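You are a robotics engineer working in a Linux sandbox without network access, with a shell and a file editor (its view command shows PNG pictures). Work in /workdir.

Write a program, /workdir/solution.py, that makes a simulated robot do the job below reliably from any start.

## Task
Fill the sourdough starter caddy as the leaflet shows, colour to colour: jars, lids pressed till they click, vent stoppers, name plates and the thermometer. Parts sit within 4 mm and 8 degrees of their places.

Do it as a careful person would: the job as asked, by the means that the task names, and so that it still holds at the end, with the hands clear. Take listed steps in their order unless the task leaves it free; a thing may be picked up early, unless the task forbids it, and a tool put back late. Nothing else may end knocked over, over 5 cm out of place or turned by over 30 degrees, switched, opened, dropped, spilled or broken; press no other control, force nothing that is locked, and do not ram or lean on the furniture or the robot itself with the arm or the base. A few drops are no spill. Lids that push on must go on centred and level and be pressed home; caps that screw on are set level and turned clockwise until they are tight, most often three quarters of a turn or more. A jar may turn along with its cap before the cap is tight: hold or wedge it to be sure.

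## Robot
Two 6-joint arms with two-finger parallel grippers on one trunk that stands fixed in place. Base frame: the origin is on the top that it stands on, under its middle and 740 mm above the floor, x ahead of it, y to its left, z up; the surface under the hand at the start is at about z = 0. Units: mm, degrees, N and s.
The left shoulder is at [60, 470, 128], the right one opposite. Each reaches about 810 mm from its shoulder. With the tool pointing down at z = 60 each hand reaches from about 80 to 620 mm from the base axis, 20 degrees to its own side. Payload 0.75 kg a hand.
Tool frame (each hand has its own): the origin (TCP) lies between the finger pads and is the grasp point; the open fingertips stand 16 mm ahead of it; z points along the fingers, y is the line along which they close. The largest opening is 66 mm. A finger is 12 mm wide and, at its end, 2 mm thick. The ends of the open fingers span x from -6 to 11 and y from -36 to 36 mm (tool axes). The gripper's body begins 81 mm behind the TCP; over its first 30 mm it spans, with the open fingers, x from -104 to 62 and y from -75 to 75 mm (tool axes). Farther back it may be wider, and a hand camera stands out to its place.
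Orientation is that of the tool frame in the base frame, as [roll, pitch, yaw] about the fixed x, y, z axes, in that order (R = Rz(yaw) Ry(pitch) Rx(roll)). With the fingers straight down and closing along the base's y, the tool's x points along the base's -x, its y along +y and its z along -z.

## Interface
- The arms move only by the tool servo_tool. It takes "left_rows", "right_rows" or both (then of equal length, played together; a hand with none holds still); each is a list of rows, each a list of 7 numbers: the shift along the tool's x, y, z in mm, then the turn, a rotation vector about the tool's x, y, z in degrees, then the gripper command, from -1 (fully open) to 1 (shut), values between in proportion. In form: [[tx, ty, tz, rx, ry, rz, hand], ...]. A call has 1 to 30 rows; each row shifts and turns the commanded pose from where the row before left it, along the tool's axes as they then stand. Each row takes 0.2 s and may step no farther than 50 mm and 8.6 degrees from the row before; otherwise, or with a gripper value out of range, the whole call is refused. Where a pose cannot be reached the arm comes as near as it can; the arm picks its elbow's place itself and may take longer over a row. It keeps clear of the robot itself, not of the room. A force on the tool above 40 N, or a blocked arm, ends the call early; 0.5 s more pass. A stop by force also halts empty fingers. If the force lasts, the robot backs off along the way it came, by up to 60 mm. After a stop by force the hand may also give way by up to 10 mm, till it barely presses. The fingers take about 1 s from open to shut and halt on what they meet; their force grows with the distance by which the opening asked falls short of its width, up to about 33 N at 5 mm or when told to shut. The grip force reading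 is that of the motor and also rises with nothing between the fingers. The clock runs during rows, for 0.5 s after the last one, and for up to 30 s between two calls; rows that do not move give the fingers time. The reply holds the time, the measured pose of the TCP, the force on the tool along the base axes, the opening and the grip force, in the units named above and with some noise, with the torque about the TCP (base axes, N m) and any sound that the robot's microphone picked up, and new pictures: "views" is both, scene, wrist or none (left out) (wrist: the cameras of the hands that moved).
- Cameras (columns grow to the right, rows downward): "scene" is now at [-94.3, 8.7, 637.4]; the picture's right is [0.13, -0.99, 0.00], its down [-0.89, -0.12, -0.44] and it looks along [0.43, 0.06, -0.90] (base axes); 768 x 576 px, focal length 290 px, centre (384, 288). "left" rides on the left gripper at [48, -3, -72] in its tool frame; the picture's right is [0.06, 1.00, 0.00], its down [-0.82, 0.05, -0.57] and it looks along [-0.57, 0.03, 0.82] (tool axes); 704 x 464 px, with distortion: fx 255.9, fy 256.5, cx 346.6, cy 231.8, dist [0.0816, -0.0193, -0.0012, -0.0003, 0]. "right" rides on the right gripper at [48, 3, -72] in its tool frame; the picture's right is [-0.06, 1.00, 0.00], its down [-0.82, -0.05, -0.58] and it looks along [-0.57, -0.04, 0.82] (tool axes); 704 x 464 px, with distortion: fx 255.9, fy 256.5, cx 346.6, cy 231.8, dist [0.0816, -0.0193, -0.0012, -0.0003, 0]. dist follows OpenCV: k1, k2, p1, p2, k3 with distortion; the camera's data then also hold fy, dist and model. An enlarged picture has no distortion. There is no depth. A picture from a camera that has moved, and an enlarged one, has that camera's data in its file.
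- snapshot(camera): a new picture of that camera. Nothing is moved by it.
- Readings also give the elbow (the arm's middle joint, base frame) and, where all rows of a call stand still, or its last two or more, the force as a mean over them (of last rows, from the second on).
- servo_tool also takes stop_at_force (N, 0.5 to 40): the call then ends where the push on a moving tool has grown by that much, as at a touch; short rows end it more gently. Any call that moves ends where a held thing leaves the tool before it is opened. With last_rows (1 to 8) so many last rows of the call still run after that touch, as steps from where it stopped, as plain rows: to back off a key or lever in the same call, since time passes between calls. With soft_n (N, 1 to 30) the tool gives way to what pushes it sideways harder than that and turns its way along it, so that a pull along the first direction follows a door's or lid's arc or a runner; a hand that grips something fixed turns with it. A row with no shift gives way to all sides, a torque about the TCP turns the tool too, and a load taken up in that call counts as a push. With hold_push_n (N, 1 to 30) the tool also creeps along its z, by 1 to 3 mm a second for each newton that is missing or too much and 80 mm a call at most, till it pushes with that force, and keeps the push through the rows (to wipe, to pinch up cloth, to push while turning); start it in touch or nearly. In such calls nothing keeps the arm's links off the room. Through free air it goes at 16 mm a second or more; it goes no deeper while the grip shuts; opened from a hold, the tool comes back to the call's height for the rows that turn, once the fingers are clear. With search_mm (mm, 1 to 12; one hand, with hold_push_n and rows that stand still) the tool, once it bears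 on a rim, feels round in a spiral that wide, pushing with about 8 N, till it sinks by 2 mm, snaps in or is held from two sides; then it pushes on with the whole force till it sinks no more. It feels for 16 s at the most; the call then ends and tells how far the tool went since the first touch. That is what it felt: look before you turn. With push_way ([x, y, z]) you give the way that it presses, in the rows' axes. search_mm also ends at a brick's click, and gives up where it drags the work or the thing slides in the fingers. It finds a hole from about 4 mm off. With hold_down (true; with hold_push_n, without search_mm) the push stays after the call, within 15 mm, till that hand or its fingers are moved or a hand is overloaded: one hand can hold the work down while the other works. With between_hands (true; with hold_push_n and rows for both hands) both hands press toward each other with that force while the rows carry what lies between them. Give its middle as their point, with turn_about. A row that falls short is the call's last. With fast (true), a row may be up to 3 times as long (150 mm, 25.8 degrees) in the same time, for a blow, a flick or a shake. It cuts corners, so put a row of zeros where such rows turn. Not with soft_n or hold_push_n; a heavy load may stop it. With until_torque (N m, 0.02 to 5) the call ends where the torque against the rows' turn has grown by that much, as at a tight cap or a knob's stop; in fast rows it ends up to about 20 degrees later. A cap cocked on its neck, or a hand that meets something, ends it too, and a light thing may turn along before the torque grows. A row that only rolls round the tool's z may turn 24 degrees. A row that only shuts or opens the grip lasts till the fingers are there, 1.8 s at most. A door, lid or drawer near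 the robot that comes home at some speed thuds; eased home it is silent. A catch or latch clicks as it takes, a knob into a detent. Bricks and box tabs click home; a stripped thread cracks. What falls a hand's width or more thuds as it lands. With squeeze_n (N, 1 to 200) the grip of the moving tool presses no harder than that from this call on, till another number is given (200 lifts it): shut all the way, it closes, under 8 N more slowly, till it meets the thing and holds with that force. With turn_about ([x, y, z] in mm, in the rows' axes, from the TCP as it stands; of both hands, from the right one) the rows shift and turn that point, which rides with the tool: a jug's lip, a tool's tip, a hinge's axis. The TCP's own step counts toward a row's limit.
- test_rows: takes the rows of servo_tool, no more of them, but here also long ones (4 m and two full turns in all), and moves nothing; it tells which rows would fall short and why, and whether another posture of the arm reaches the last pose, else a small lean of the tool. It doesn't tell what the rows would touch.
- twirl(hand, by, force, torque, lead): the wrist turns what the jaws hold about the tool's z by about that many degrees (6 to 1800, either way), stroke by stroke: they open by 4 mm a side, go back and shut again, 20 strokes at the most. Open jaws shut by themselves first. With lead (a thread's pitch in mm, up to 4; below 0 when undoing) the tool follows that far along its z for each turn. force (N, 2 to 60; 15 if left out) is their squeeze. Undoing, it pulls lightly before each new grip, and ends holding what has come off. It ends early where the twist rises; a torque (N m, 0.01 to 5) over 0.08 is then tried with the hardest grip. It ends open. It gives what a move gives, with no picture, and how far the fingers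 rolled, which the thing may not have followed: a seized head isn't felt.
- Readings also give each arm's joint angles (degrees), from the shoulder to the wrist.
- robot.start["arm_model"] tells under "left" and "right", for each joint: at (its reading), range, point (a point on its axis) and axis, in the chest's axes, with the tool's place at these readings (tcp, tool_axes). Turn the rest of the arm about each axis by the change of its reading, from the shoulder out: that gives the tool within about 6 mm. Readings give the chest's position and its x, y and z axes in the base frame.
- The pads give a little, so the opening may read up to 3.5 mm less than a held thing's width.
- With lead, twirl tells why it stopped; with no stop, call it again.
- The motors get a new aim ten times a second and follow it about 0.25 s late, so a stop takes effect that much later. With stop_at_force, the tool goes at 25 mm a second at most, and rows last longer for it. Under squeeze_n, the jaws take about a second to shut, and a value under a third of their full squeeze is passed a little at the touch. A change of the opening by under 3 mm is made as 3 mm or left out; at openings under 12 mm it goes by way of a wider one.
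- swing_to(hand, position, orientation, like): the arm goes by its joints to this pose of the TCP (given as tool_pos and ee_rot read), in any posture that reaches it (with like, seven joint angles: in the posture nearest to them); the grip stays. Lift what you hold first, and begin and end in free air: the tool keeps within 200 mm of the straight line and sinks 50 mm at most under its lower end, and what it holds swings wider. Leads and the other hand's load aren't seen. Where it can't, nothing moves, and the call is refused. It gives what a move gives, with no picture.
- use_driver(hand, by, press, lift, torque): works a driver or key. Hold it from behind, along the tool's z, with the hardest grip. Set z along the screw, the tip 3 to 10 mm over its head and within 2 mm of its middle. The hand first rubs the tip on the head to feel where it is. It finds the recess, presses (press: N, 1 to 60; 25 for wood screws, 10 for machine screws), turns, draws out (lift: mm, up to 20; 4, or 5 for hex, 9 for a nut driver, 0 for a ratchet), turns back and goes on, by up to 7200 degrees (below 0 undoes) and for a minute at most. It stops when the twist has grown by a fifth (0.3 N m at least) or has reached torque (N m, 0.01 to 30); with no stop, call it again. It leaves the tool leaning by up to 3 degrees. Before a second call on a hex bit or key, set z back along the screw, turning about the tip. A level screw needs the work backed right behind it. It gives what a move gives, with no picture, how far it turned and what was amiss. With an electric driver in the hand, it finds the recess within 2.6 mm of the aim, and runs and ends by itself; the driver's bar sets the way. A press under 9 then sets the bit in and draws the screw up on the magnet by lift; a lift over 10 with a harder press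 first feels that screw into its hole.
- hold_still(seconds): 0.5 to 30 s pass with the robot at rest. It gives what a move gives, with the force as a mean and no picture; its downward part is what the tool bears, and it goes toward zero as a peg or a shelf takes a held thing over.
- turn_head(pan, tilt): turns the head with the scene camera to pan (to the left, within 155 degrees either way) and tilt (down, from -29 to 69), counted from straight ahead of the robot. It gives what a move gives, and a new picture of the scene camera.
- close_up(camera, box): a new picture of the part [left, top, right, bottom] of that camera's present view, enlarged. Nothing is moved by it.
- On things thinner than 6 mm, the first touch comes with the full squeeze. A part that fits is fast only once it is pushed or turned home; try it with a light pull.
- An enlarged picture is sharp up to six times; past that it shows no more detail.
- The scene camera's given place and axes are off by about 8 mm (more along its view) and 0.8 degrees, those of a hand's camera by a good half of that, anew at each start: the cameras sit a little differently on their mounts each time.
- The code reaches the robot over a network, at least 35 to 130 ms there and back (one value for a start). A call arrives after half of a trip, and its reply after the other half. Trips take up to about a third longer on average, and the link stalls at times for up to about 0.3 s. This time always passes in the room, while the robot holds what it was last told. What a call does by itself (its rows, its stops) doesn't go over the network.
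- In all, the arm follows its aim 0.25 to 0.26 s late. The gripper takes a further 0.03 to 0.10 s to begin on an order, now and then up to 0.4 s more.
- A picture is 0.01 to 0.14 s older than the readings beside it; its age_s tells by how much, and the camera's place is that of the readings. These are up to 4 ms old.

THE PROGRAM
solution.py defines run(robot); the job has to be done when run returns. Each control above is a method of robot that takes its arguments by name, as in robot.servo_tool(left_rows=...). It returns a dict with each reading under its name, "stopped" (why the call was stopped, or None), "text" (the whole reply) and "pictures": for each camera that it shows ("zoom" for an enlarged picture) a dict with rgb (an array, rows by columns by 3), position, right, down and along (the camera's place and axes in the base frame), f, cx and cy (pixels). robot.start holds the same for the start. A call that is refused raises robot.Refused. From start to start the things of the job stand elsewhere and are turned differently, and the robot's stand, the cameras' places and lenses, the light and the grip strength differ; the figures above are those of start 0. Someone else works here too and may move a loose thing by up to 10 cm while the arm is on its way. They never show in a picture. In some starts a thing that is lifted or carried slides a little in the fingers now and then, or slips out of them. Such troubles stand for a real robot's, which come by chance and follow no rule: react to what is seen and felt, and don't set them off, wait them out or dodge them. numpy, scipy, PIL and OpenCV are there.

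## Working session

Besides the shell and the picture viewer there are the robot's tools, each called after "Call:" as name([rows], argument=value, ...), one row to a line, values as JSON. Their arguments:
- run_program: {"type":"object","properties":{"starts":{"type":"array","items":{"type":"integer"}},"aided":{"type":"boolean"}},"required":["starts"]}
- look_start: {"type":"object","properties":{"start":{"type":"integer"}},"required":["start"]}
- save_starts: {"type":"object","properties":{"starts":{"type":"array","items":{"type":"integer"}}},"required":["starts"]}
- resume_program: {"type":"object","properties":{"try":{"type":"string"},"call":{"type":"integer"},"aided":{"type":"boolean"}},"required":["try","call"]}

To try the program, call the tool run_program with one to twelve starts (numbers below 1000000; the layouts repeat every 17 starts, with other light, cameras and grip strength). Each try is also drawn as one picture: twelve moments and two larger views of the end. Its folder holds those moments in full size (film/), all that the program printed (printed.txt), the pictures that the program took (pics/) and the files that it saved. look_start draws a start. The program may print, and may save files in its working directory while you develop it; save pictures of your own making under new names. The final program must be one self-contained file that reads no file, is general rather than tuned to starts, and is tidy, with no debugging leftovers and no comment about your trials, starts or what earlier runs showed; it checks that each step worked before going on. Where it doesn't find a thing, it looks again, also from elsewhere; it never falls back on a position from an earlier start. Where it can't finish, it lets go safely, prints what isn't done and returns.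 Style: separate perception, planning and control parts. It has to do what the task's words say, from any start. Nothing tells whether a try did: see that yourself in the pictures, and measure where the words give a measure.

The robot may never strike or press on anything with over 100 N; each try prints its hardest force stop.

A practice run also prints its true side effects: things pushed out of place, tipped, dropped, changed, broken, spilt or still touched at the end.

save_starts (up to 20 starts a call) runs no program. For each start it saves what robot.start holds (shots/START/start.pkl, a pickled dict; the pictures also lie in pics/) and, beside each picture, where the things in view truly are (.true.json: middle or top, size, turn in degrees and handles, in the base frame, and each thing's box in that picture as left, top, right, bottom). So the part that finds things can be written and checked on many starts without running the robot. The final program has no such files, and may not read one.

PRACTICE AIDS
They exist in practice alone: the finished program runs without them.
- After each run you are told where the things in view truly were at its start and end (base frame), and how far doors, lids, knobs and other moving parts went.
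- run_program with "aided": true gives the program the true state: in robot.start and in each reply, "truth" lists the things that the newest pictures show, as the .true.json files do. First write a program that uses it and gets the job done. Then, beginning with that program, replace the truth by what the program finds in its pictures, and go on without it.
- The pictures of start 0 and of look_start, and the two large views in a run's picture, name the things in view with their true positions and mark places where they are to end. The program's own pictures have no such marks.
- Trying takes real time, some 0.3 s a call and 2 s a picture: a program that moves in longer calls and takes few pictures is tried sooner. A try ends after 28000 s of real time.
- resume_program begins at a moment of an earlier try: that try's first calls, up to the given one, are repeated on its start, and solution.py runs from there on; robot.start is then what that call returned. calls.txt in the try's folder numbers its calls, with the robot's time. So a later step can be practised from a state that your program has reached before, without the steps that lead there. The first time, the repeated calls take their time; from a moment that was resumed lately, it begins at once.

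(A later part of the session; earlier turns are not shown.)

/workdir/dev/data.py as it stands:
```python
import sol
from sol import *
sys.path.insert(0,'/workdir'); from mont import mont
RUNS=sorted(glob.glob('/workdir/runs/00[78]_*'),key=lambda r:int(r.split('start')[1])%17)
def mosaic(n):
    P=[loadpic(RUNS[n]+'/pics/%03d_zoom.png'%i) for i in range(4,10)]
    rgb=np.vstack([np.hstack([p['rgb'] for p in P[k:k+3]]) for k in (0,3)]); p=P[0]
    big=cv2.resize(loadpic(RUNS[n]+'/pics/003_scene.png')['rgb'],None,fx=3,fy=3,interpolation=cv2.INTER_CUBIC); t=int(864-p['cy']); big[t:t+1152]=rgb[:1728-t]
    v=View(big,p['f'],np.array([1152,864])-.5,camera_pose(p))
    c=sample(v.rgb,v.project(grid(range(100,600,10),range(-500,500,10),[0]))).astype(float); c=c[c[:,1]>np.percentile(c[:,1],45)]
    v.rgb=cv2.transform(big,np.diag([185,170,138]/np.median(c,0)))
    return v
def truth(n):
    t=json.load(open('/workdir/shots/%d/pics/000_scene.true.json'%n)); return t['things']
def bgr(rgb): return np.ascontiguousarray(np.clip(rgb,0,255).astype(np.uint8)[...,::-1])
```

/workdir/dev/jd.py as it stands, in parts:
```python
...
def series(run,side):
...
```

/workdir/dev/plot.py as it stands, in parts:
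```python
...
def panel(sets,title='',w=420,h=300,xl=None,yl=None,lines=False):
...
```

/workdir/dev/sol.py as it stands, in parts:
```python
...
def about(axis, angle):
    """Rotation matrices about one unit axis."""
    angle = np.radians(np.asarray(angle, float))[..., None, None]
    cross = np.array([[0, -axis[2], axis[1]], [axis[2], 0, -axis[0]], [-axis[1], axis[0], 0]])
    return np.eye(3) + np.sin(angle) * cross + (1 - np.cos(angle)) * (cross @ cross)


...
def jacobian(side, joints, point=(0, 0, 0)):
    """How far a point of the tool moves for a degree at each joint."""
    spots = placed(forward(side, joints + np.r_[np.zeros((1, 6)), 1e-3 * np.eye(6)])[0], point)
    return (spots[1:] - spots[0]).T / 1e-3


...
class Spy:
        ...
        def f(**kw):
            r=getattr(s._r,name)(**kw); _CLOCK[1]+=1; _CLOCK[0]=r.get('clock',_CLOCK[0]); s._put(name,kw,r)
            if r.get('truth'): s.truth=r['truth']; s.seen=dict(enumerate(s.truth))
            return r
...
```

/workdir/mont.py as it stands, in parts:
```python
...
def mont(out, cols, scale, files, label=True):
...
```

```bash
cd /workdir/dev; python3 - <<'E'
from jd import *
np.set_printoptions(precision=2)
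for run,a,z in (('102',270,277),('102',301,308),('104',851,858),('110',669,676),('108',294,299)):
    S=series('../runs/020_start'+run,'right'); I=np.nonzero((S['i']>=a)&(S['i']<=z))[0]; q0=S['q'][I[0]]; J=jacobian('right',q0,(3,0,20)); R=about(Z,q0[0])
    print(run,q0.round(),'Jr',(R.T@J)[0].round(1),'Jz',J[2].round(1))
    for k in I: print('  ',S['i'][k],'dq',(S['q'][k]-q0)[:5],'aim-q',(S['aim'][k]-S['q'][k])[:5],'tau',S['tau'][k][:5].round(1),'F',(S['F'][k]@R).round())
E
```

```text
102 [  63.   40.   56.  -14.   57. -151.] Jr [ 0.8 -0.5 -3.9 -0.1 -3.4 -0. ] Jz [  0.  -11.2  -7.   -0.8  -1.7  -0. ]
   270 dq [0. 0. 0. 0. 0.] aim-q [-0.09 -3.09  0.72 -0.06 -0.69] tau [-0.3  1.1  3.7  0.2  2.7] F [16. -0.  2.]
   271 dq [-0.08 -0.16  1.11 -0.59 -1.51] aim-q [-0.01 -0.23  0.08  0.11  0.26] tau [-0.4  5.9  5.1  0.4  1.9] F [ 8.  0. 10.]
   272 dq [-0.07 -0.17  1.21 -0.69 -1.51] aim-q [-0.02 -0.09  0.43  0.2   0.26] tau [0.  4.1 2.1 0.2 0.3] F [-3.  0.  6.]
   273 dq [-0.14 -0.27  2.04 -0.58 -2.78] aim-q [0.05 0.14 0.01 0.09 0.45] tau [0.1 6.2 3.6 0.5 0.7] F [-2. -0. 10.]
   274 dq [ 0.01 -0.32  2.2  -1.2  -2.79] aim-q [0.14 0.32 0.27 0.42 0.45] tau [-0.   7.2  5.3  0.6  1.6] F [ 4. -0. 12.]
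   275 dq [-0.5  -0.77  2.13  1.4  -1.09] aim-q [0.51 1.34 1.44 1.78 1.03] tau [ 1.7 11.6  8.9  1.6  3.2] F [ 7. -3. 18.]
   276 dq [-0.8  -0.48  2.51  3.1  -0.4 ] aim-q [0.81 1.45 1.68 1.57 1.34] tau [ 1.7 13.5 12.2  1.8  5.3] F [18. -4. 20.]
   277 dq [-1.06 -0.59  2.38  4.11  0.28] aim-q [0.26 0.15 0.85 1.15 1.01] tau [0.8 7.1 5.6 0.9 2.3] F [ 5. -2. 10.]
102 [73. 42. 48. -0. 77. 10.] Jr [ 0.  -0.6 -3.8 -0.  -3.8  0. ] Jz [  0.  -10.3  -6.   -0.   -0.8   0. ]
   301 dq [0. 0. 0. 0. 0.] aim-q [ 0.11 -0.54  0.43  0.14 -0.46] tau [-0.2  2.5  1.7 -0.   0.3] F [2. 0. 5.]
   302 dq [ 0.09 -1.63  3.91 -0.2  -3.88] aim-q [ 0.02 -2.88  0.09 -0.18 -0.29] tau [-0.   1.3  4.1 -0.1  3.3] F [17.  0.  2.]
   303 dq [ 0.09 -1.4   3.91 -0.4  -3.99] aim-q [-0.22 -0.51  0.68  0.01 -0.81] tau [-0.4  2.5  1.4 -0.1  0. ] F [0. 1. 5.]
   304 dq [ 0.08 -1.4   4.   -0.31 -4.4 ] aim-q [-0.2  -0.47  1.17  0.18 -1.03] tau [-0.5  8.6  6.1 -0.   1.6] F [ 6.  1. 15.]
   305 dq [ 0.   -1.66  4.23  0.   -3.49] aim-q [0.08 1.03 0.96 0.15 0.74] tau [-0.8  6.6  3.6 -0.1  0.5] F [-3.  1. 10.]
   306 dq [-0.01 -1.68  4.27  0.1  -3.34] aim-q [0.09 1.58 1.47 0.21 1.18] tau [-0.6 13.5 11.7 -0.1  4.9] F [18.  1. 22.]
   307 dq [-0.01 -1.73  4.71  0.2  -2.87] aim-q [0.09 2.39 1.57 0.27 1.29] tau [ 0.3 13.8 11.   0.3  4.1] F [14. -1. 22.]
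   308 dq [ 0.02 -1.74  4.8   0.21 -2.78] aim-q [-0.03 -0.01  0.54  0.18  0.87] tau [-0.1  6.3  5.5 -0.1  2.5] F [ 8.  0. 10.]
104 [68. 34. 62.  0. 68. -8.] Jr [-0.  -0.4 -4.2  0.  -3.7 -0. ] Jz [  0.  -10.   -6.2   0.   -1.   -0. ]
   851 dq [0. 0. 0. 0. 0.] aim-q [ 0.14  0.25 -0.25 -0.08 -0.09] tau [ 0.2  3.3  1.1  0.  -0.5] F [-4. -0.  6.]
   852 dq [ 0.03  0.03 -0.04 -0.09 -0.05] aim-q [-0.12  0.33  0.01  0.18 -0.44] tau [-0.2  3.2 -0.5 -0.1 -2. ] F [-12.   0.   6.]
   853 dq [ 0.01  0.17 -0.1  -0.3  -0.73] aim-q [-0.12  0.3   0.6   0.4  -0.36] tau [0.7 7.  4.9 0.3 1.1] F [ 3. -1. 12.]
   854 dq [ 0.13  0.06  0.16 -0.59 -0.07] aim-q [-0.12  0.83  0.91  0.12  0.89] tau [-0.7 10.   8.6  0.   3.3] F [10.  1. 17.]
   855 dq [ 0.01 -0.08  0.45 -0.6   0.25] aim-q [0.01 1.6  1.16 0.07 1.12] tau [ 0.3 11.6  8.9  0.6  2.9] F [ 7. -1. 20.]
   856 dq [ 0.05 -0.08  0.61 -0.82  0.9 ] aim-q [-0.04  2.2   1.54  0.23  1.04] tau [-0.4 13.1 11.5  0.2  4.3] F [15.  1. 22.]
   857 dq [-0.02  0.08  1.35 -0.71  1.65] aim-q [0.03 2.79 1.34 0.06 0.83] tau [ 0.1 13.2 10.1  0.1  3. ] F [ 9. -0. 23.]
   858 dq [-0.05  1.34  1.88 -0.78  2.47] aim-q [0.06 2.44 1.34 0.08 0.52] tau [ 1.  11.9  8.   0.4  1.7] F [ 3. -2. 21.]
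110 [56. 10. 98. -1. 63. -0.] Jr [ 0.  -0.5 -5.5 -0.  -3.8 -0. ] Jz [ 0.  -7.4 -5.5 -0.  -0.5 -0. ]
   669 dq [0. 0. 0. 0. 0.] aim-q [-0.1   0.66 -0.33 -0.07  0.05] tau [-0.4  3.5  1.1 -0.2 -0.5] F [-6.  1.  8.]
   670 dq [-0.17 -1.15  1.65  0.41 -2.26] aim-q [-0.09 -0.97 -0.02  0.03 -0.16] tau [-0.   2.2  3.6  0.   1.3] F [ 7. -0.  6.]
   671 dq [-0.   -1.11  1.75 -0.   -2.73] aim-q [ 0.02  1.2   0.24  0.24 -0.28] tau [ 0.2  6.8  3.8  0.  -0.3] F [-5. -1. 16.]
   672 dq [ 0.01 -1.18  1.89  0.01 -2.62] aim-q [-0.02  0.57  0.87 -0.02  0.66] tau [ 0.1  7.1  8.  -0.2  2.6] F [ 9. -0. 16.]
   673 dq [-0.   -1.44  2.29 -0.   -2.64] aim-q [-0.    1.3   0.94 -0.02  0.95] tau [-0.3  9.3 10.7 -0.3  3.2] F [13.  1. 22.]
   674 dq [-0.01 -1.47  2.38 -0.01 -2.63] aim-q [ 0.01  1.62  1.33 -0.02  1.25] tau [-0.1 10.3 11.5 -0.   3.6] F [12.  0. 24.]
   675 dq [-0.09 -1.39  2.75  0.1  -1.94] aim-q [ 0.09  2.05  1.44 -0.13  0.85] tau [-0.5  9.9  9.3 -0.2  2.2] F [ 6.  1. 23.]
   676 dq [-0.07 -0.31  3.87  0.11 -1.61] aim-q [ 0.07  1.59  0.78 -0.15  0.78] tau [ 0.1 10.1  9.7 -0.2  2.1] F [ 8. -0. 24.]
108 [ 71.  37.  58. -16.  93. -61.] Jr [ 1.1 -0.5 -4.1 -0.1 -3.8 -0. ] Jz [ 0.  -8.6 -4.6 -1.1  0.6 -0. ]
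   294 dq [0. 0. 0. 0. 0.] aim-q [-0.08  0.16 -0.3  -0.04  0.07] tau [-0.1  5.8  4.1  0.5  0.4] F [ 5. -0. 12.]
   295 dq [ 0.22 -1.68  2.65 -0.39 -2.56] aim-q [-0.11 -2.09 -0.02 -0.02 -0.36] tau [-0.6  2.2  4.2  0.3  2.5] F [15. -0.  5.]
   296 dq [ 0.21 -1.83  2.97 -0.39 -2.92] aim-q [-0.37  0.55  0.1   0.33 -0.56] tau [-1.2  7.7  4.9  0.3 -0.1] F [ 4.  2. 16.]
   297 dq [-0.62 -2.21  3.33  3.79 -3.57] aim-q [ 0.83  0.84  0.44  2.16 -0.28] tau [ 2.  10.2  7.4  2.2  0.8] F [ 9. -5. 21.]
   298 dq [-0.55 -2.4   3.49  5.92 -3.81] aim-q [ 0.76  1.29  0.68  2.19 -0.31] tau [ 2.5 10.2  5.9  2.1 -0.4] F [ 1. -5. 21.]
   299 dq [-0.95 -2.43  3.51  7.62 -3.73] aim-q [ 1.16  1.76  1.08  2.64 -0.66] tau [ 4.  14.3  9.2  2.9  0.1] F [ 6. -9. 30.]
```

```bash
cd /workdir/dev; cat > j5.py <<'E'
from jd import *
from plot import panel
np.set_printoptions(precision=2)
A=[]
for run in sorted(glob.glob('../runs/020*')):
  for side in ('right','left'):
    S=series(run,side); step=np.r_[np.zeros((1,6)),np.abs(np.diff(S['aim'],axis=0))]; ok=(step.max(1)<3); o=[]
    for j in range(6):
        Xm=np.c_[(S['aim']-S['q'])[ok,j],S['lever'][ok,j],np.ones(ok.sum())]; y=S['tau'][ok,j]
        r=least_squares(lambda c:np.r_[Xm@c-y,c[2]*3],np.zeros(3),loss='soft_l1',f_scale=.3); o.append('%.2f/%.2f(%.1f)'%(r.x[0],r.x[1]/r.x[0],np.median(np.abs(r.fun))))
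    if side=='right' or run[-1]=='2': print(run[-3:],side[0],*o)
    A.append([(S['aim']-S['q'])[ok],S['lever'][ok],S['tau'][ok]])
pickle.dump(A,open('stiff.pkl','wb'))
E
python3 j5.py; cat plot.py
```

```text
102 r 1.12/-1.78(0.3) 1.28/0.22(0.8) 2.77/0.14(1.1) 0.60/0.76(0.1) 0.42/1.32(0.6) 0.13/-0.85(0.0)
102 l 0.25/0.00(0.2) 1.28/0.20(0.8) 4.71/0.06(0.9) 0.44/0.82(0.1) -0.06/-8.88(0.4) 0.05/0.00(0.0)
104 r 2.23/-0.69(0.3) 2.52/0.32(1.8) 4.67/0.09(1.3) 0.88/0.50(0.1) 1.54/0.72(0.8) 0.18/-5.49(0.0)
105 r 0.74/0.00(0.2) 0.69/0.40(0.5) 1.54/0.16(0.9) 0.34/0.70(0.1) -0.08/-5.75(0.4) 0.02/3.93(0.0)
106 r 0.84/-0.07(0.3) 1.14/0.25(0.8) 3.52/0.08(0.9) 0.72/0.43(0.1) 0.34/1.99(0.6) 0.09/0.00(0.0)
108 r 2.80/-1.43(0.3) 3.24/0.25(2.0) 6.16/0.08(1.2) 1.07/0.46(0.2) 1.35/0.60(0.9) 0.24/2.04(0.0)
110 r 1.01/1.98(0.2) 2.28/0.24(1.4) 5.33/0.06(0.9) 0.61/0.49(0.1) 0.85/0.87(0.5) 0.10/-0.04(0.0)
112 r 0.63/1.56(0.2) 1.51/0.22(0.9) 4.65/0.06(0.7) 0.56/1.12(0.1) 0.30/1.69(0.4) 0.10/0.22(0.0)
112 l 2.54/0.76(0.3) 2.25/0.25(1.2) 3.69/0.22(1.0) 0.55/0.48(0.2) 0.63/0.65(0.5) 0.15/-0.43(0.1)
114 r 0.98/0.00(0.3) 0.68/0.29(0.7) 3.38/0.11(1.0) 0.22/1.18(0.1) -0.63/-1.07(0.6) 0.05/0.69(0.0)
import numpy as np, cv2
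def panel(sets,title='',w=420,h=300,xl=None,yl=None,lines=False):
    im=np.full((h,w,3),255,np.uint8); X=np.concatenate([np.ravel(s[0]) for s in sets]); Y=np.concatenate([np.ravel(s[1]) for s in sets])
    xl=xl or (X.min(),X.max()+1e-9); yl=yl or (Y.min(),Y.max()+1e-9)
    f=lambda x,y:(int(40+(x-xl[0])/(xl[1]-xl[0])*(w-50)),int(h-20-(y-yl[0])/(yl[1]-yl[0])*(h-35)))
    def ticks(a,b):
        s=10**np.floor(np.log10((b-a)/4)); s*=[k for k in (1,2,5,10) if (b-a)/s/k<9][0]; return np.arange(np.ceil(a/s),b/s)*s
    for t in ticks(*xl): cv2.line(im,f(t,yl[0]),f(t,yl[1]),(225,)*3); cv2.putText(im,'%g'%round(t,6),(f(t,0)[0]-8,h-6),0,.35,(0,0,0))
    for t in ticks(*yl): cv2.line(im,f(xl[0],t),f(xl[1],t),(225,)*3); cv2.putText(im,'%g'%round(t,6),(2,f(0,t)[1]+3),0,.35,(0,0,0))
    for (x,y),c in zip(sets,[(200,0,0),(0,0,220),(0,150,0),(0,140,220),(150,0,150),(0,0,0)]*9):
        P=[f(a,b) for a,b in zip(x,np.clip(y,*yl))]
        for p in P: cv2.circle(im,p,1,c,-1)
        if lines: cv2.polylines(im,[np.array(P)],False,c)
    cv2.putText(im,title,(45,11),0,.4,(0,0,0)); return im
```

```bash
cd /workdir/dev; python3 - <<'E'
from jd import *
from plot import panel
A=pickle.load(open('stiff.pkl','rb'))
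D,Lv,T=[np.concatenate([a[k] for a in A]) for k in range(3)]
ims=[panel([(D[:,j]+[0,.16,.08,.25,.12,0][j]*Lv[:,j],T[:,j])],'joint %d tau vs aim-q'%j,500,400,xl=(-4,5)) for j in range(6)]
mont('../v/a.png',3,1,ims)
E
```

```text
(no output)
```

View /workdir/v/a.png

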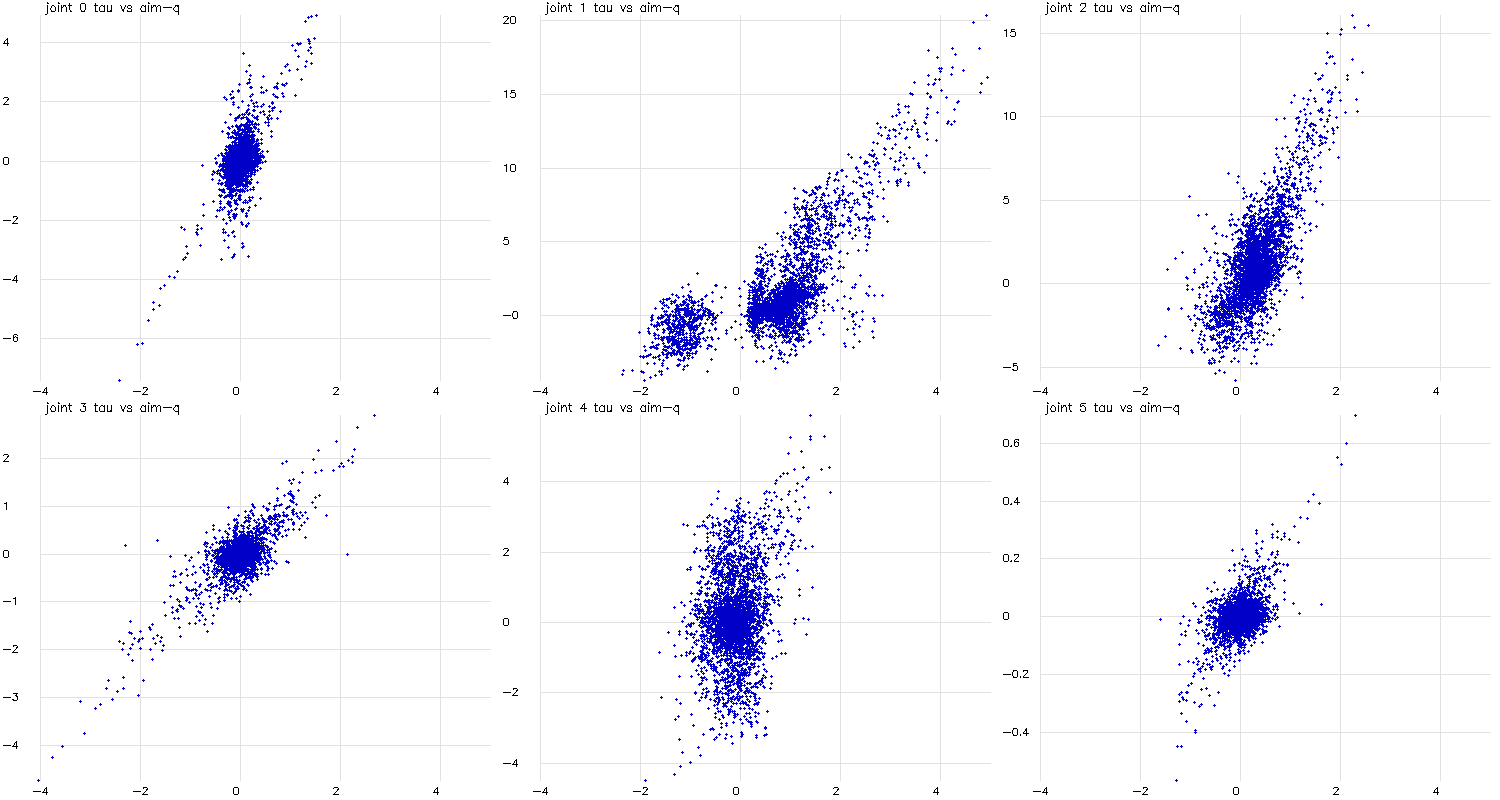

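```bash
cd /workdir; wc -l src/*; cat src/60_control.py
```

```text
    16 src/00_head.py
   142 src/10_geometry.py
   115 src/12_robot.py
   131 src/14_things.py
   396 src/20_vision.py
   327 src/30_find.py
   267 src/40_plan.py
   257 src/60_control.py
   280 src/70_hand.py
   208 src/80_job.py
  2139 total
# ======================================================================================
# Control: the link to the robot, its head and its arms
# ======================================================================================

class Trouble(Exception):
    """A step did not go as planned."""


class Link:
    """Passes calls to the robot and keeps its newest readings."""

    def __init__(self, robot):
        self.robot = robot
        self.readings = robot.start
        self.clicks = 0

    def call(self, name, **arguments):
        try:
            reply = getattr(self.robot, name)(**arguments)
        except self.robot.Refused as refusal:
            raise Trouble(f"{name} was refused: {refusal}") from None
        if "left_tool_pos" in reply:
            self.readings = reply
        self.clicks += any(sound in str(reply.get("heard")) for sound in ("click", "snap"))
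        if reply.get("heard"): dbg('  HEARD', reply["heard"])  #dbg
        return reply

    def close_up(self, camera, box):
        return self.call("close_up", camera=camera, box=[int(edge) for edge in box])["pictures"]["zoom"]


class Head:
    """The scene camera; its view is pieced together from enlarged pictures."""

    def __init__(self, link):
        self.link = link
        self.mount = np.eye(4)      # the camera's true pose in the frame of its reported one

    def look(self, pan=0):
        rows, columns = np.array(self.link.call("turn_head", pan=pan, tilt=60)["pictures"]["scene"]["rgb"].shape[:2]) // 3
        tiles = [[self.link.close_up("scene", np.array([i, j, i + 1, j + 1]) * [columns, rows, columns, rows])
                  for i in range(3)] for j in range(3)]
        first = tiles[0][0]
        view = View(np.vstack([np.hstack([tile["rgb"] for tile in row]) for row in tiles]), first["f"],
                    np.array([first["cx"], first["cy"]]) - 0.5, camera_pose(first) @ self.mount)
        view.rgb = cv2.transform(view.rgb, np.diag(colour_gains(view, grid(range(100, 600, 10), range(-500, 500, 10), [0]))))
        return view


class Arm:
    """Moves one arm through joint angles, allowing for its sag and for the play from friction."""

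    PLAY = np.array([0.16, 0.3, 0.05, 0.15, 0.16, 0.2])
    PLAY_PER_LEVER = np.array([0, 0.1, 0.09, 0.1, 0.18, 0])
    SAG_PER_LEVER = np.array([0, 0.16, 0.08, 0.25, 0.12, 0])
    JERK = np.array([0.04, 0.1, 0.1, 0.14, 0.1, 0.1])
    STIFFNESS = np.array([43, 265, 227, 10.4, 37, 10.4]) * 1000 * np.radians(1) ** 2

    def __init__(self, link, side):
        self.link, self.side = link, side
        picture = link.call("snapshot", camera=side)["pictures"][side]
        self.lens = View(picture["rgb"], picture["f"], np.array([picture["cx"], picture["cy"]]), camera_pose(picture))
        self.model = ArmModel(side, inverse(forward(side, self.joints)[0]) @ self.lens.pose)
        self.aim = self.joints              # the joint angles that the motors were last sent to
        self.lean = np.zeros(6)             # the way in which each joint was last driven
        self.bias = np.zeros(6)             # what the model of sag and play leaves unexplained
        self.grip = 1 - 2 * min(self.opening, FULL_OPENING) / FULL_OPENING
        self.gains = np.ones(3)             # even out the camera's colour cast

    def reading(self, name):
        return self.link.readings[f"{self.side}_{name}"]

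    @property
    def opening(self):
        return self.reading("width")

    @property
    def lift_force(self):
        return self.reading("contact_force")[2]

    @property
    def joints(self):
        """The joint readings, made finer with the reading of the tool's position."""
        joints = np.delete(self.reading("joint angles"), 2) * JOINT_SIGNS[self.side]
        slopes = jacobian(self.side, joints)
        miss = self.reading("tool_pos") - forward(self.side, joints)[0][:3, 3]
        return joints + slopes.T @ np.linalg.solve(slopes @ slopes.T + np.eye(3), miss)

    @property
    def tool(self):
        return self.model.tool(self.joints)

    def lead(self, joints):
        """How far the aim must be ahead of the joints to keep them going as they lean."""
        lever = -jacobian(self.side, joints, (0, 0, -110))[2]
        return self.lean * (self.PLAY + self.PLAY_PER_LEVER * np.abs(lever)) - self.SAG_PER_LEVER * lever

    def send(self, aims, **options):
        """Plays rows that lead through the aims, splitting those that are too long."""
        path = [self.aim]
        for aim in aims:
            step = difference(*forward(self.side, [aim, path[-1]])[0])
            path.extend(np.linspace(path[-1], aim, int(max(length(step[:3]) / 45, length(step[3:]) / 7.5)) + 2)[1:])
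        poses = forward(self.side, path)[0]
        steps = inverse(poses[:-1]) @ poses[1:]
        rows = np.c_[steps[:, :3, 3], turn_vector(steps[:, :3, :3]), np.full(len(steps), self.grip)]
        for first in range(0, len(rows), 30):
            reply = self.link.call("servo_tool", **{f"{self.side}_rows": rows[first:first + 30].tolist()}, **options)
            self.aim = path[min(first + 30, len(rows))]
            if reply["stopped"] or "out of reach" in reply["text"]:
                self.aim, self.bias = self.joints, np.zeros(6)
                raise Trouble(reply["stopped"] or "the arm fell short")

    def swing(self, joints):
        """Goes by the robot's own way to some joint angles, which also makes the aim known."""
        pose = forward(self.side, joints)[0]
        self.link.call("swing_to", hand=self.side, position=pose[:3, 3].tolist(),
                       orientation=Rotation.from_matrix(pose[:3, :3]).as_euler("xyz", degrees=True).tolist(),
                       like=np.insert(joints * JOINT_SIGNS[self.side], 2, 0).tolist())
        self.aim, self.lean, self.bias = joints, np.zeros(6), np.zeros(6)

    def drive(self, goals, free=True, slack=0.05):
        """Takes the joints through some angles, a row each; in free air it learns from the miss."""
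        aims, reached, driven = [], self.joints, np.zeros(6, bool)
        for goal in goals:
            moves = np.abs(goal - reached) > slack
            self.lean = np.where(moves, np.sign(goal - reached), self.lean)
            reached, driven = np.where(moves, goal, reached), driven | moves
            aims.append(np.where(driven, reached + self.bias + self.lead(reached), self.aim))
        self.send(aims)
        if free:
            self.bias = np.where(driven, self.aim - self.joints - self.lead(self.joints), self.bias).clip(-1, 1)

    def follow(self, waypoints, pace=25.0, free=True):
        """Drives through joint waypoints at up to so many mm a row, easing in and out."""
        path = np.vstack([self.joints, waypoints])
        path = np.vstack([path[:1]] + [np.linspace(a, b, 13)[1:] for a, b in zip(path, path[1:])])
        poses = forward(self.side, path)[0]
        steps = inverse(poses[:-1]) @ poses[1:]
        effort = np.max([length(steps[:, :3, 3]) / pace, length(turn_vector(steps[:, :3, :3])) / 7,
                         np.abs(np.diff(path, axis=0)).max(1) / 12], 0)
        effort = np.r_[0, np.cumsum(effort + 1e-6)]
        rows = np.arange(int(effort[-1] + min(effort[-1], 2.5)) + 1)
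        progress = np.cumsum(np.minimum(np.minimum(rows + 1, rows[::-1] + 0.6), 3))
        progress = progress / progress[-1] * effort[-1]
        self.drive(np.array([np.interp(progress, effort, angles) for angles in path.T]).T, free)

    def move(self, pose, pace=12.0, free=True):
        """Takes the tool to a nearby pose along a straight line."""
        start = self.tool
        shares = np.linspace(0, 1, 5)[1:, None]
        self.follow(self.model.joints(nudged(start, shares * difference(pose, start))), pace, free)

    def nudge(self, slopes, miss):
        """Makes up a miss with as few joints as will do, since each moves in jerks."""
        best = (np.inf, None)
        for count in (1, 2, 3):
            for chosen in map(list, itertools.combinations(range(5), count)):
                part = slopes[:, chosen]
                step = np.linalg.solve(part.T @ part + 0.2 * np.eye(count), part.T @ miss)
                jerk = np.where(np.sign(step) == self.lean[chosen], 1, 1.5) * self.JERK[chosen]
                cost = length(part @ step - miss) ** 2 + ((part * jerk) ** 2).sum() + 0.2 * step @ step
                best = min(best, (cost, np.eye(6)[:, chosen] @ step), key=lambda option: option[0])
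        self.drive([self.joints + best[1]], slack=1e-3)

    def settle(self, pose, point, sideways, upward, tries=10, slant=Z):
        """Brings a point of the tool to where the pose has it, along and across an upward slant."""
        measure = np.linalg.inv(np.c_[X, Y, slant])
        weights = np.diag([1, 1, min(1, 1.5 * sideways / upward)])
        log = []  #dbg
        for attempt in range(tries):
            miss = measure @ (placed(pose, point) - placed(self.tool, point))
            log.append(str(miss))  #dbg
            if self.lift_force > 14:
                self.push(self.joints, point, 0)
                log.append('BEARS')  #dbg
                break
            askew = length(difference(pose, self.tool)[3:]) > 1.8
            if length(miss[:2]) < sideways * (1 + attempt / 10) and abs(miss[2]) < upward and not askew:
                break
            if askew or length(miss[:2]) > 4 or abs(miss[2]) > 10:
                self.move(pose, pace=6)
            else:
                miss[2] *= abs(miss[2]) > 0.8 * upward
                self.nudge(weights @ measure @ self.model.slopes(self.joints, point), weights @ miss)
        dbg('  settle', len(log) - 1, ' '.join(log), difference(self.tool, pose)[3:])  #dbg

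    def height_over(self, pose, point):
        return (placed(self.tool, point) - placed(pose, point))[2]

    def thread(self, pose, point):
        """Lets a point of the tool sink through its place in the pose, by the shoulder alone."""
        joints = self.model.joints(pose)
        slopes = self.model.slopes(joints, point)
        rise = np.eye(6)[1] / slopes[2, 1]
        self.settle(self.model.tool(joints + 6 * rise), point, 0.5, 2.5, slant=slopes @ rise)
        height = self.height_over(pose, point)
        if variant():  #dbg
            old = self.lead(self.joints); self.lean[[2, 4]] *= 0.3; self.aim0 = self.aim + self.lead(self.joints) - old  #dbg
            self.lean[1] = 1; g = (self.joints + self.bias + self.lead(self.joints))[1]  #dbg
            self.send([np.where(np.eye(6)[1], g - share * (height + 3) * rise, self.aim0) for share in (0.4, 0.7, 1)])  #dbg
            dbg('  poised', np.linalg.inv(np.c_[X, Y, slopes @ rise]) @ (placed(self.tool, point) - placed(pose, point)), self.lift_force); return  #dbg
        self.drive([self.joints - share * (height + 3) * rise for share in (0.4, 0.7, 1)], free=False)
        dbg('  poised', np.linalg.inv(np.c_[X, Y, slopes @ rise]) @ (placed(self.tool, point) - placed(pose, point)), self.lift_force)  #dbg

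    def lower(self, pose, point, force, overshoot):
        """Lowers a point of the tool toward a pose, and a little beyond, till it bears on something."""
        aimed = height = self.height_over(pose, point)
        log = []  #dbg
        while height > -overshoot and height - aimed < 14:
            aimed -= np.clip(aimed / 2, 3.5, 10)
            self.move(shift(aimed * Z) @ pose, pace=5, free=False)
            before, height = height, self.height_over(pose, point)
            log.append('%.1f/%.0fN' % (height, self.lift_force))  #dbg
            if self.lift_force > (force if before - height < 1.5 else force + 7):
                break
        dbg('  lower', *log, difference(self.tool, pose))  #dbg
        return height

    def push(self, joints, point, force):
        """Aims so far beyond some joint angles that a point of the tool pushes straight down."""
        self.lean = np.zeros(6)
        aim = joints + self.lead(joints) - self.model.slopes(joints, point)[2] * force / self.STIFFNESS
        self.send(np.linspace(self.aim, aim, 3)[1:])

    def press_till_click(self, point, force):
        """Presses harder and harder, from a touch, till something is heard or the force is reached."""
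        joints, effort, heard = self.joints, 12, self.link.clicks
        log = []  #dbg
        while self.link.clicks == heard and (missing := force - self.lift_force) > 2 and effort < 1.5 * force:
            effort += min(0.7 * missing, 6)
            joints[1] = self.joints[1]
            self.push(joints, point, effort)
            log.append('e%.0f:%s' % (effort, self.reading("contact_force")))  #dbg
        dbg('  press', *log, self.link.clicks - heard)  #dbg
        self.push(self.joints, point, 12)

        self.grip = float(np.clip(1 - 2 * opening / FULL_OPENING, -1, 1))
        self.send([self.aim])

    def look(self, points=None):
        """A view from the hand's camera, enlarged so far that it still takes in the points."""
        size = np.array(self.lens.rgb.shape[1::-1])
        middle, share = size * [0.5, 0.4], 0.7
        if points is not None:
            pixels = replace(self.lens, pose=self.tool @ self.model.camera).project(points)
            middle, share = (pixels.min(0) + pixels.max(0)) / 2, np.clip((np.ptp(pixels, axis=0) / size).max(), 0.3, 0.9)
        half = share * size / 2
        middle = middle.clip(half, size - half)
        picture = self.link.close_up(self.side, np.r_[middle - half, middle + half])
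        joints = backward(self.side, camera_pose(picture) @ inverse(self.model.nominal_camera))
        tool, opening = self.model.tool(joints), min(self.opening, FULL_OPENING)
        return View(cv2.transform(picture["rgb"], np.diag(self.gains)), picture["f"], np.array([picture["cx"], picture["cy"]]) - 0.5,
                    tool @ self.model.camera, [placed(tool, hull) for hull in finger_hulls(opening)],
                    joints, opening)
```

```bash
cd /workdir; cat src/70_hand.py
```

```text
# ======================================================================================
# Control: what a hand does with the parts
# ======================================================================================

class CaddyMoved(Trouble):
    """The caddy is not where it was last seen."""


def surroundings(kind, pose, margin):
    """Points that enclose a part with a margin."""
    return (placed(pose, surface(kind))[:, None] + margin * np.r_[np.eye(3), -np.eye(3)]).reshape(-1, 3)


class Hand:
    # Views of the caddy that bring out the arm's errors: heading, lean, distance, and how far short they aim.
    SIGHTINGS = ((0, 0, 220, 0), (60, 20, 200, 40), (100, 30, 210, 60), (30, -20, 250, 0),
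                 (0, 30, 180, 90), (-40, -15, 240, 0), (-100, 30, 210, 60), (-60, 15, 190, 40))
    # Where to try, in the seat's axes, when a part has come down on the rim.
    PECKS = ((0, 0), (0, 0), (0, 1), (0, -1), (1, 0), (-1, 0), (1, 1.7), (-1, -1.7), (-1, 1.7), (1, -1.7))

    def __init__(self, arm, bench):
        self.arm, self.model, self.bench = arm, arm.model, bench
        self.part = None            # what it holds
        self.held = None            # and that part's pose in the tool frame
        self.parked = False

    def planner(self, part=None):
        return Planner(self.bench, {self.arm.side: self.model}, part or self.part)

    def travel(self, joints):
        load = placed(self.held, surface(self.part.kind)) if self.part else None
        waypoints = self.planner().route(self.arm.side, self.arm.joints, joints, self.arm.opening, load)
        if waypoints is None:
            raise Trouble("no way is free")
        self.parked = False
        self.arm.follow(waypoints, 25 if self.part else 38)

    def park(self):
        if not self.parked:
            self.travel(PARKED[self.arm.side])
            self.arm.swing(PARKED[self.arm.side])
            self.parked = True

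    def calibrate_camera(self):
        """Finds its camera's colour cast from the table, and its mount from the fingers."""
        arm, planner = self.arm, self.planner()
        bare = grid(range(100, 600, 10), range(-500, 500, 10), [0])
        bare = bare[gaps(planner.things + self.bench.slabs(), bare) > 20]
        toward = heading(self.bench.caddy[:3, 3] - SHOULDER[arm.side])
        for swing in (0, 25, -25):
            self.travel(self.model.joints(frame(about(Z, toward + swing), SHOULDER[arm.side]) @ frame(about(Y, 180), [280, 0, 80])))
            view = arm.look()
            in_sight = sample(view.cover(planner.things), view.project(bare)) > 5e3
            if in_sight.sum() > 30:
                arm.gains = arm.gains * colour_gains(view, bare[in_sight])
            views = []
            for opening in (30, FULL_OPENING):
                arm.set_grip(opening)
                views.append(replace(arm.look(), pose=self.model.nominal_camera, blinds=[]))
            mount = find_camera_mount(views, self.model.nominal_camera)
            dbg('gains', arm.gains.round(2).tolist(), in_sight.sum())  #dbg
            if mount is not None:
                self.model.camera = mount
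                return
        raise Trouble(f"the {arm.side} camera does not show the fingers")

    def calibrate_arm(self):
        """Finds the arm's errors by looking at the caddy from all sides; tells if that worked."""
        caddy, sightings, misses = self.bench.caddy, [], []
        toward = about(Z, heading(caddy[:3, 3] - SHOULDER[self.arm.side]))
        self.model.errors[:] = 0
        for swing, lean, distance, short in self.SIGHTINGS:
            tool = frame(toward @ about(Z, swing) @ about(Y, 180 + lean))
            tool[:3, 3] = caddy[:3, 3] + 35 * Z - short * toward[:, 0] - placed(tool @ self.model.camera, distance * Z)
            tool[2, 3] = max(tool[2, 3], 140)
            while self.model.joints(tool)[2] < 45:
                tool[:3, 3] -= 5 * toward[:, 0]
            joints = self.model.joints(tool).clip(LOWEST_JOINTS, HIGHEST_JOINTS)
            if self.planner().clearances(self.arm.side, joints[None], FULL_OPENING)[0] < 30:
                continue
            self.travel(joints)
            view = self.arm.look()
            tool = self.model.tool(view.joints)
            fit = find_caddy_roughly_known(view, caddy, tool[:3, 3])
            dbg('cal', view.joints.round(0), fit.support, fit.count, difference(fit.pose, caddy))  #dbg
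            if fit.support > 0.5 and fit.count > 80:
                sightings.append((view.joints, inverse(tool) @ fit.pose, fit.covariance))
                misses = self.model.calibrate(sightings, caddy)
        dbg('errors', self.model.errors, misses)  #dbg
        return sum(miss < 2 for miss in misses) >= 5

    def take(self, part, tool):
        """Picks a part up; tells False if it is found to lie so that a new plan is needed."""
        arm, handling, expected = self.arm, HANDLING[part.kind], part.pose
        grip = inverse(expected) @ tool
        arm.set_grip(openings(part.kind)[0])
        self.travel(self.model.joints(lifted(tool, handling.hover)))
        views = [arm.look(surroundings(part.kind, expected, 35))]
        part.pose = find_part_nearby(views[0], self.bench, part)
        show('near', views[0], part, part.pose if part.pose is not None else expected)  #dbg
        if part.pose is None:
            raise Trouble(f"the {part} is not where it was")
        if not close_to(part.pose, expected, 12, 8):
            return False
        arm.move(lifted(part.pose @ grip, handling.hover - 28))
        views.append(arm.look(surroundings(part.kind, part.pose, 15)))
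        fit = refit_part(views, self.bench, part, part.pose, [3, 3, 3, 1, 1, 3])
        dbg('  second look', fit.support, difference(fit.pose, part.pose), true_error(part, fit.pose))  #dbg
        show('second', views[1], part, fit.pose)  #dbg
        if fit.support < 0.55:
            arm.move(lifted(tool, handling.hover))
            return False
        tool = fit.pose @ grip
        arm.settle(lifted(tool, handling.hover - 32), FINGERTIP, 2, 6)
        arm.move(lifted(tool, 2), pace=8)
        if arm.height_over(tool, FINGERTIP) > 10:
            raise Trouble(f"the fingers met something on their way to the {part}")
        arm.settle(tool, FINGERTIP, 1.2, 1, tries=3)
        before = arm.tool
        arm.set_grip(0)
        dbg('  gripped', arm.opening, arm.reading('finger_force'), arm.lift_force)  #dbg
        if not -4.5 < arm.opening - handling.width < 2.5:
            arm.set_grip(openings(part.kind)[0])
            raise Trouble(f"the fingers missed the {part}")
        self.part, self.held = part, centred(part.kind, inverse(before) @ fit.pose)
        arm.move(shift(14 * Z) @ arm.tool, pace=5, free=False)
        arm.move(lifted(tool, handling.hover), pace=15)
        return True

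    def has_hold_of(self, part):
        return self.arm.opening > HANDLING[part.kind].width - 8

    def check_hold(self, sunk=False):
        """Looks how the part now sits between the fingers; tells if that could be made out."""
        part = self.part
        if not self.has_hold_of(part):
            raise Trouble(f"the {part} slipped from the fingers")
        view = self.arm.look(surroundings(part.kind, self.arm.tool @ self.held, 8))
        tool = self.model.tool(view.joints)
        fit = fit_in_hand(view, tool, part, self.held, sunk=sunk)
        dbg('  in hand', fit.support, fit.count, difference(fit.pose, self.held), 'w', self.arm.opening, true_error(part, tool @ fit.pose))  #dbg
        show('held', view, part, tool @ fit.pose)  #dbg
        clear = fit.support > (0.4 if part.kind == "jar" or sunk else 0.55)
        if clear:
            self.held = fit.pose
        return clear

    def tool_for(self, pose):
        """The tool pose, near the present one, that has the held part at a pose."""
        return aligned(self.part.kind, pose, self.arm.tool @ self.held) @ inverse(self.held)

    def bring(self, target):
        """Carries the part over the target, or over a layover if its hold does not allow that."""
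        for _ in range(3):
            self.check_hold()
            way = self.planner().way_to_put(self.held, target)
            if way is None:
                raise Trouble(f"the {self.part} cannot be put down as it is held")
            held, hover = self.held, HANDLING[self.part.kind].hover
            self.travel(self.model.joints(shift(hover * Z) @ way[1]))
            self.check_hold()
            if close_to(self.held, held, 8, 8):
                break
        return way[0]

    def sight(self, seat):
        """Where the hand's own camera sees a seat: by the lid that it lies in, else by the caddy."""
        bench, arm = self.bench, self.arm
        hiding = [solid.at(arm.tool @ self.held) for solid in SHAPES[self.part.kind]]
        if self.part.kind == "stopper":
            lid = min((part for part in bench.parts if part.kind == "lid" and part.place is not None),
                      key=lambda part: length((part.pose - seat)[:3, 3]))
            landmark, outline, view = lid.pose, part_outline(lid), arm.look(surroundings("lid", lid.pose, 12))
        elif self.part.kind == "thermometer":
            landmark, outline, view = bench.caddy, tube_outline, arm.look(placed(bench.caddy, [TUBE_MOUTH]))
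        else:
            landmark, outline, view = bench.caddy, caddy_outline, arm.look(BOARD.at(bench.caddy).corners())
            hiding += bench.others(self.part)
        fit = refit([view], outline, landmark, [3, 3, 1.5, 0.3, 0.3, 0.7], hiding)
        seen = fit.pose @ inverse(landmark) @ seat
        dbg('  caddy', fit.support, fit.count, difference(seen, seat))  #dbg
        show('caddy', view, outline, fit.pose)  #dbg
        if fit.refuted or (fit.count > 8 and not close_to(seen, seat, 7, 3)):
            raise CaddyMoved("the caddy is not where it was")
        return seen if fit.count > 8 else seat

    def is_seated(self, seat):
        """Whether the held part has gone in; the thermometer must also fill the tube's dark hole."""
        kind, reached = self.part.kind, self.arm.tool @ self.held
        dbg('  height', difference(reached, aligned(kind, seat, reached)))  #dbg
        if kind != "thermometer":
            return close_to(reached, aligned(kind, seat, reached), 6, 10)
        view = self.arm.look(placed(self.bench.caddy, [TUBE_MOUTH]))
        hole = refit([view], tube_outline, self.bench.caddy, [3, 3, 0.5, 0.1, 0.1, 0.1])
        dbg('  hole', hole.support, hole.count)  #dbg
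        show('hole', view, tube_outline, hole.pose)  #dbg
        return hole.support < 0.75 and (reached - seat)[2, 3] < 20

    def insert(self, seat):
        """Puts the held part into a seat, and gives the seat as it was seen."""
        arm, kind = self.arm, self.part.kind
        handling, heard = HANDLING[kind], arm.link.clicks
        arm.move(shift((handling.travel + 12) * Z) @ self.tool_for(self.sight(seat)))
        for peck in self.PECKS:
            if not self.check_hold() and kind == "thermometer":
                arm.move(shift([*peck, 3]) @ arm.tool)
                continue
            seen = self.sight(seat)
            tool, tip = self.tool_for(seen @ shift([*peck, 0])), placed(self.held, SHAPES[kind][0].low * Z)
            arm.thread(shift(handling.travel * Z) @ tool, tip)
            arm.lower(tool, tip, handling.touch, 5)
            if kind == "lid" and arm.link.clicks == heard:
                arm.press_till_click(tip, LID_PRESS)
            self.check_hold(sunk=True)
            seated = self.is_seated(seen) or arm.link.clicks > heard
            arm.push(arm.joints, tip, 3)
            if seated:
                return seen
            arm.move(shift((handling.travel + 12) * Z) @ tool, pace=8, free=False)
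        raise Trouble(f"the {self.part} does not go in")

    def set_down(self, pose):
        """Lowers the held part on to something flat and leaves it there."""
        arm, tool, middle = self.arm, self.tool_for(pose), self.held[:3, 3]
        arm.move(shift(12 * Z) @ tool)
        arm.settle(shift(8 * Z) @ tool, middle, 3, 4, tries=2)
        arm.lower(tool, middle, 7, 12)
        arm.push(arm.joints, middle, 2)
        self.let_go(pose)

    def set_down_by_touch(self):
        """Lowers what the fingers hold, however they hold it, on to a free spot and leaves it there."""
        tool = self.planner().spare_stance()
        self.travel(self.model.joints(shift(130 * Z) @ tool))
        self.arm.lower(tool, FINGERTIP, 7, 0)
        self.arm.set_grip(FULL_OPENING)
        self.arm.move(shift(130 * Z) @ tool)

    def let_go(self, pose):
        """Opens the fingers and rises from a part that rests at a pose."""
        part, tool = self.part, self.arm.tool
        part.pose, self.part = aligned(part.kind, pose, tool @ self.held), None
        self.arm.set_grip(openings(part.kind)[1])
        self.arm.move(lifted(tool, HANDLING[part.kind].hover - 15))

    def withdraw(self):
        """After trouble: rises, and puts down what it still holds."""
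        arm, part = self.arm, self.part
        arm.move(shift(np.clip(200 - arm.tool[2, 3], 0, 45) * Z) @ arm.tool, free=False)
        if not part:
            return
        arm.set_grip(0)
        if self.has_hold_of(part) and self.planner().way_to_put(self.held, None):
            self.set_down(self.bring(None))
        else:
            if arm.opening > 1:
                self.set_down_by_touch()
            part.pose = self.part = None

    def inspect(self, part, seat):
        """The pose of a part that was just put into a seat; None if it is not there."""
        view = self.arm.look(surroundings(part.kind, seat, 20))
        seat = aligned(part.kind, seat, part.pose)
        fit = refit_part([view], self.bench, part, seat, [1.5, 1.5, 2, 3, 3, 1])
        dbg('  inspect', fit.support, fit.count, difference(fit.pose, seat), true_error(part, seat))  #dbg
        show('done', view, part, fit.pose)  #dbg
        return fit.pose if fit.support > 0.45 else None

    def press_home(self, seat):
        """Presses on a lid with the fingertips, on either side of its vent."""
        arm = self.arm
        tool = frame(arm.tool[:3, :3], placed(seat, SHAPES["lid"][0].high * Z)) @ shift(-FINGERTIP)
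        arm.set_grip(30)
        arm.settle(shift(16 * Z) @ tool, FINGERTIP, 1, 3)
        arm.lower(tool, FINGERTIP, 8, 8)
        arm.press_till_click(FINGERTIP, LID_PRESS)
        arm.move(shift(35 * Z) @ tool, free=False)
        arm.set_grip(FULL_OPENING)
```

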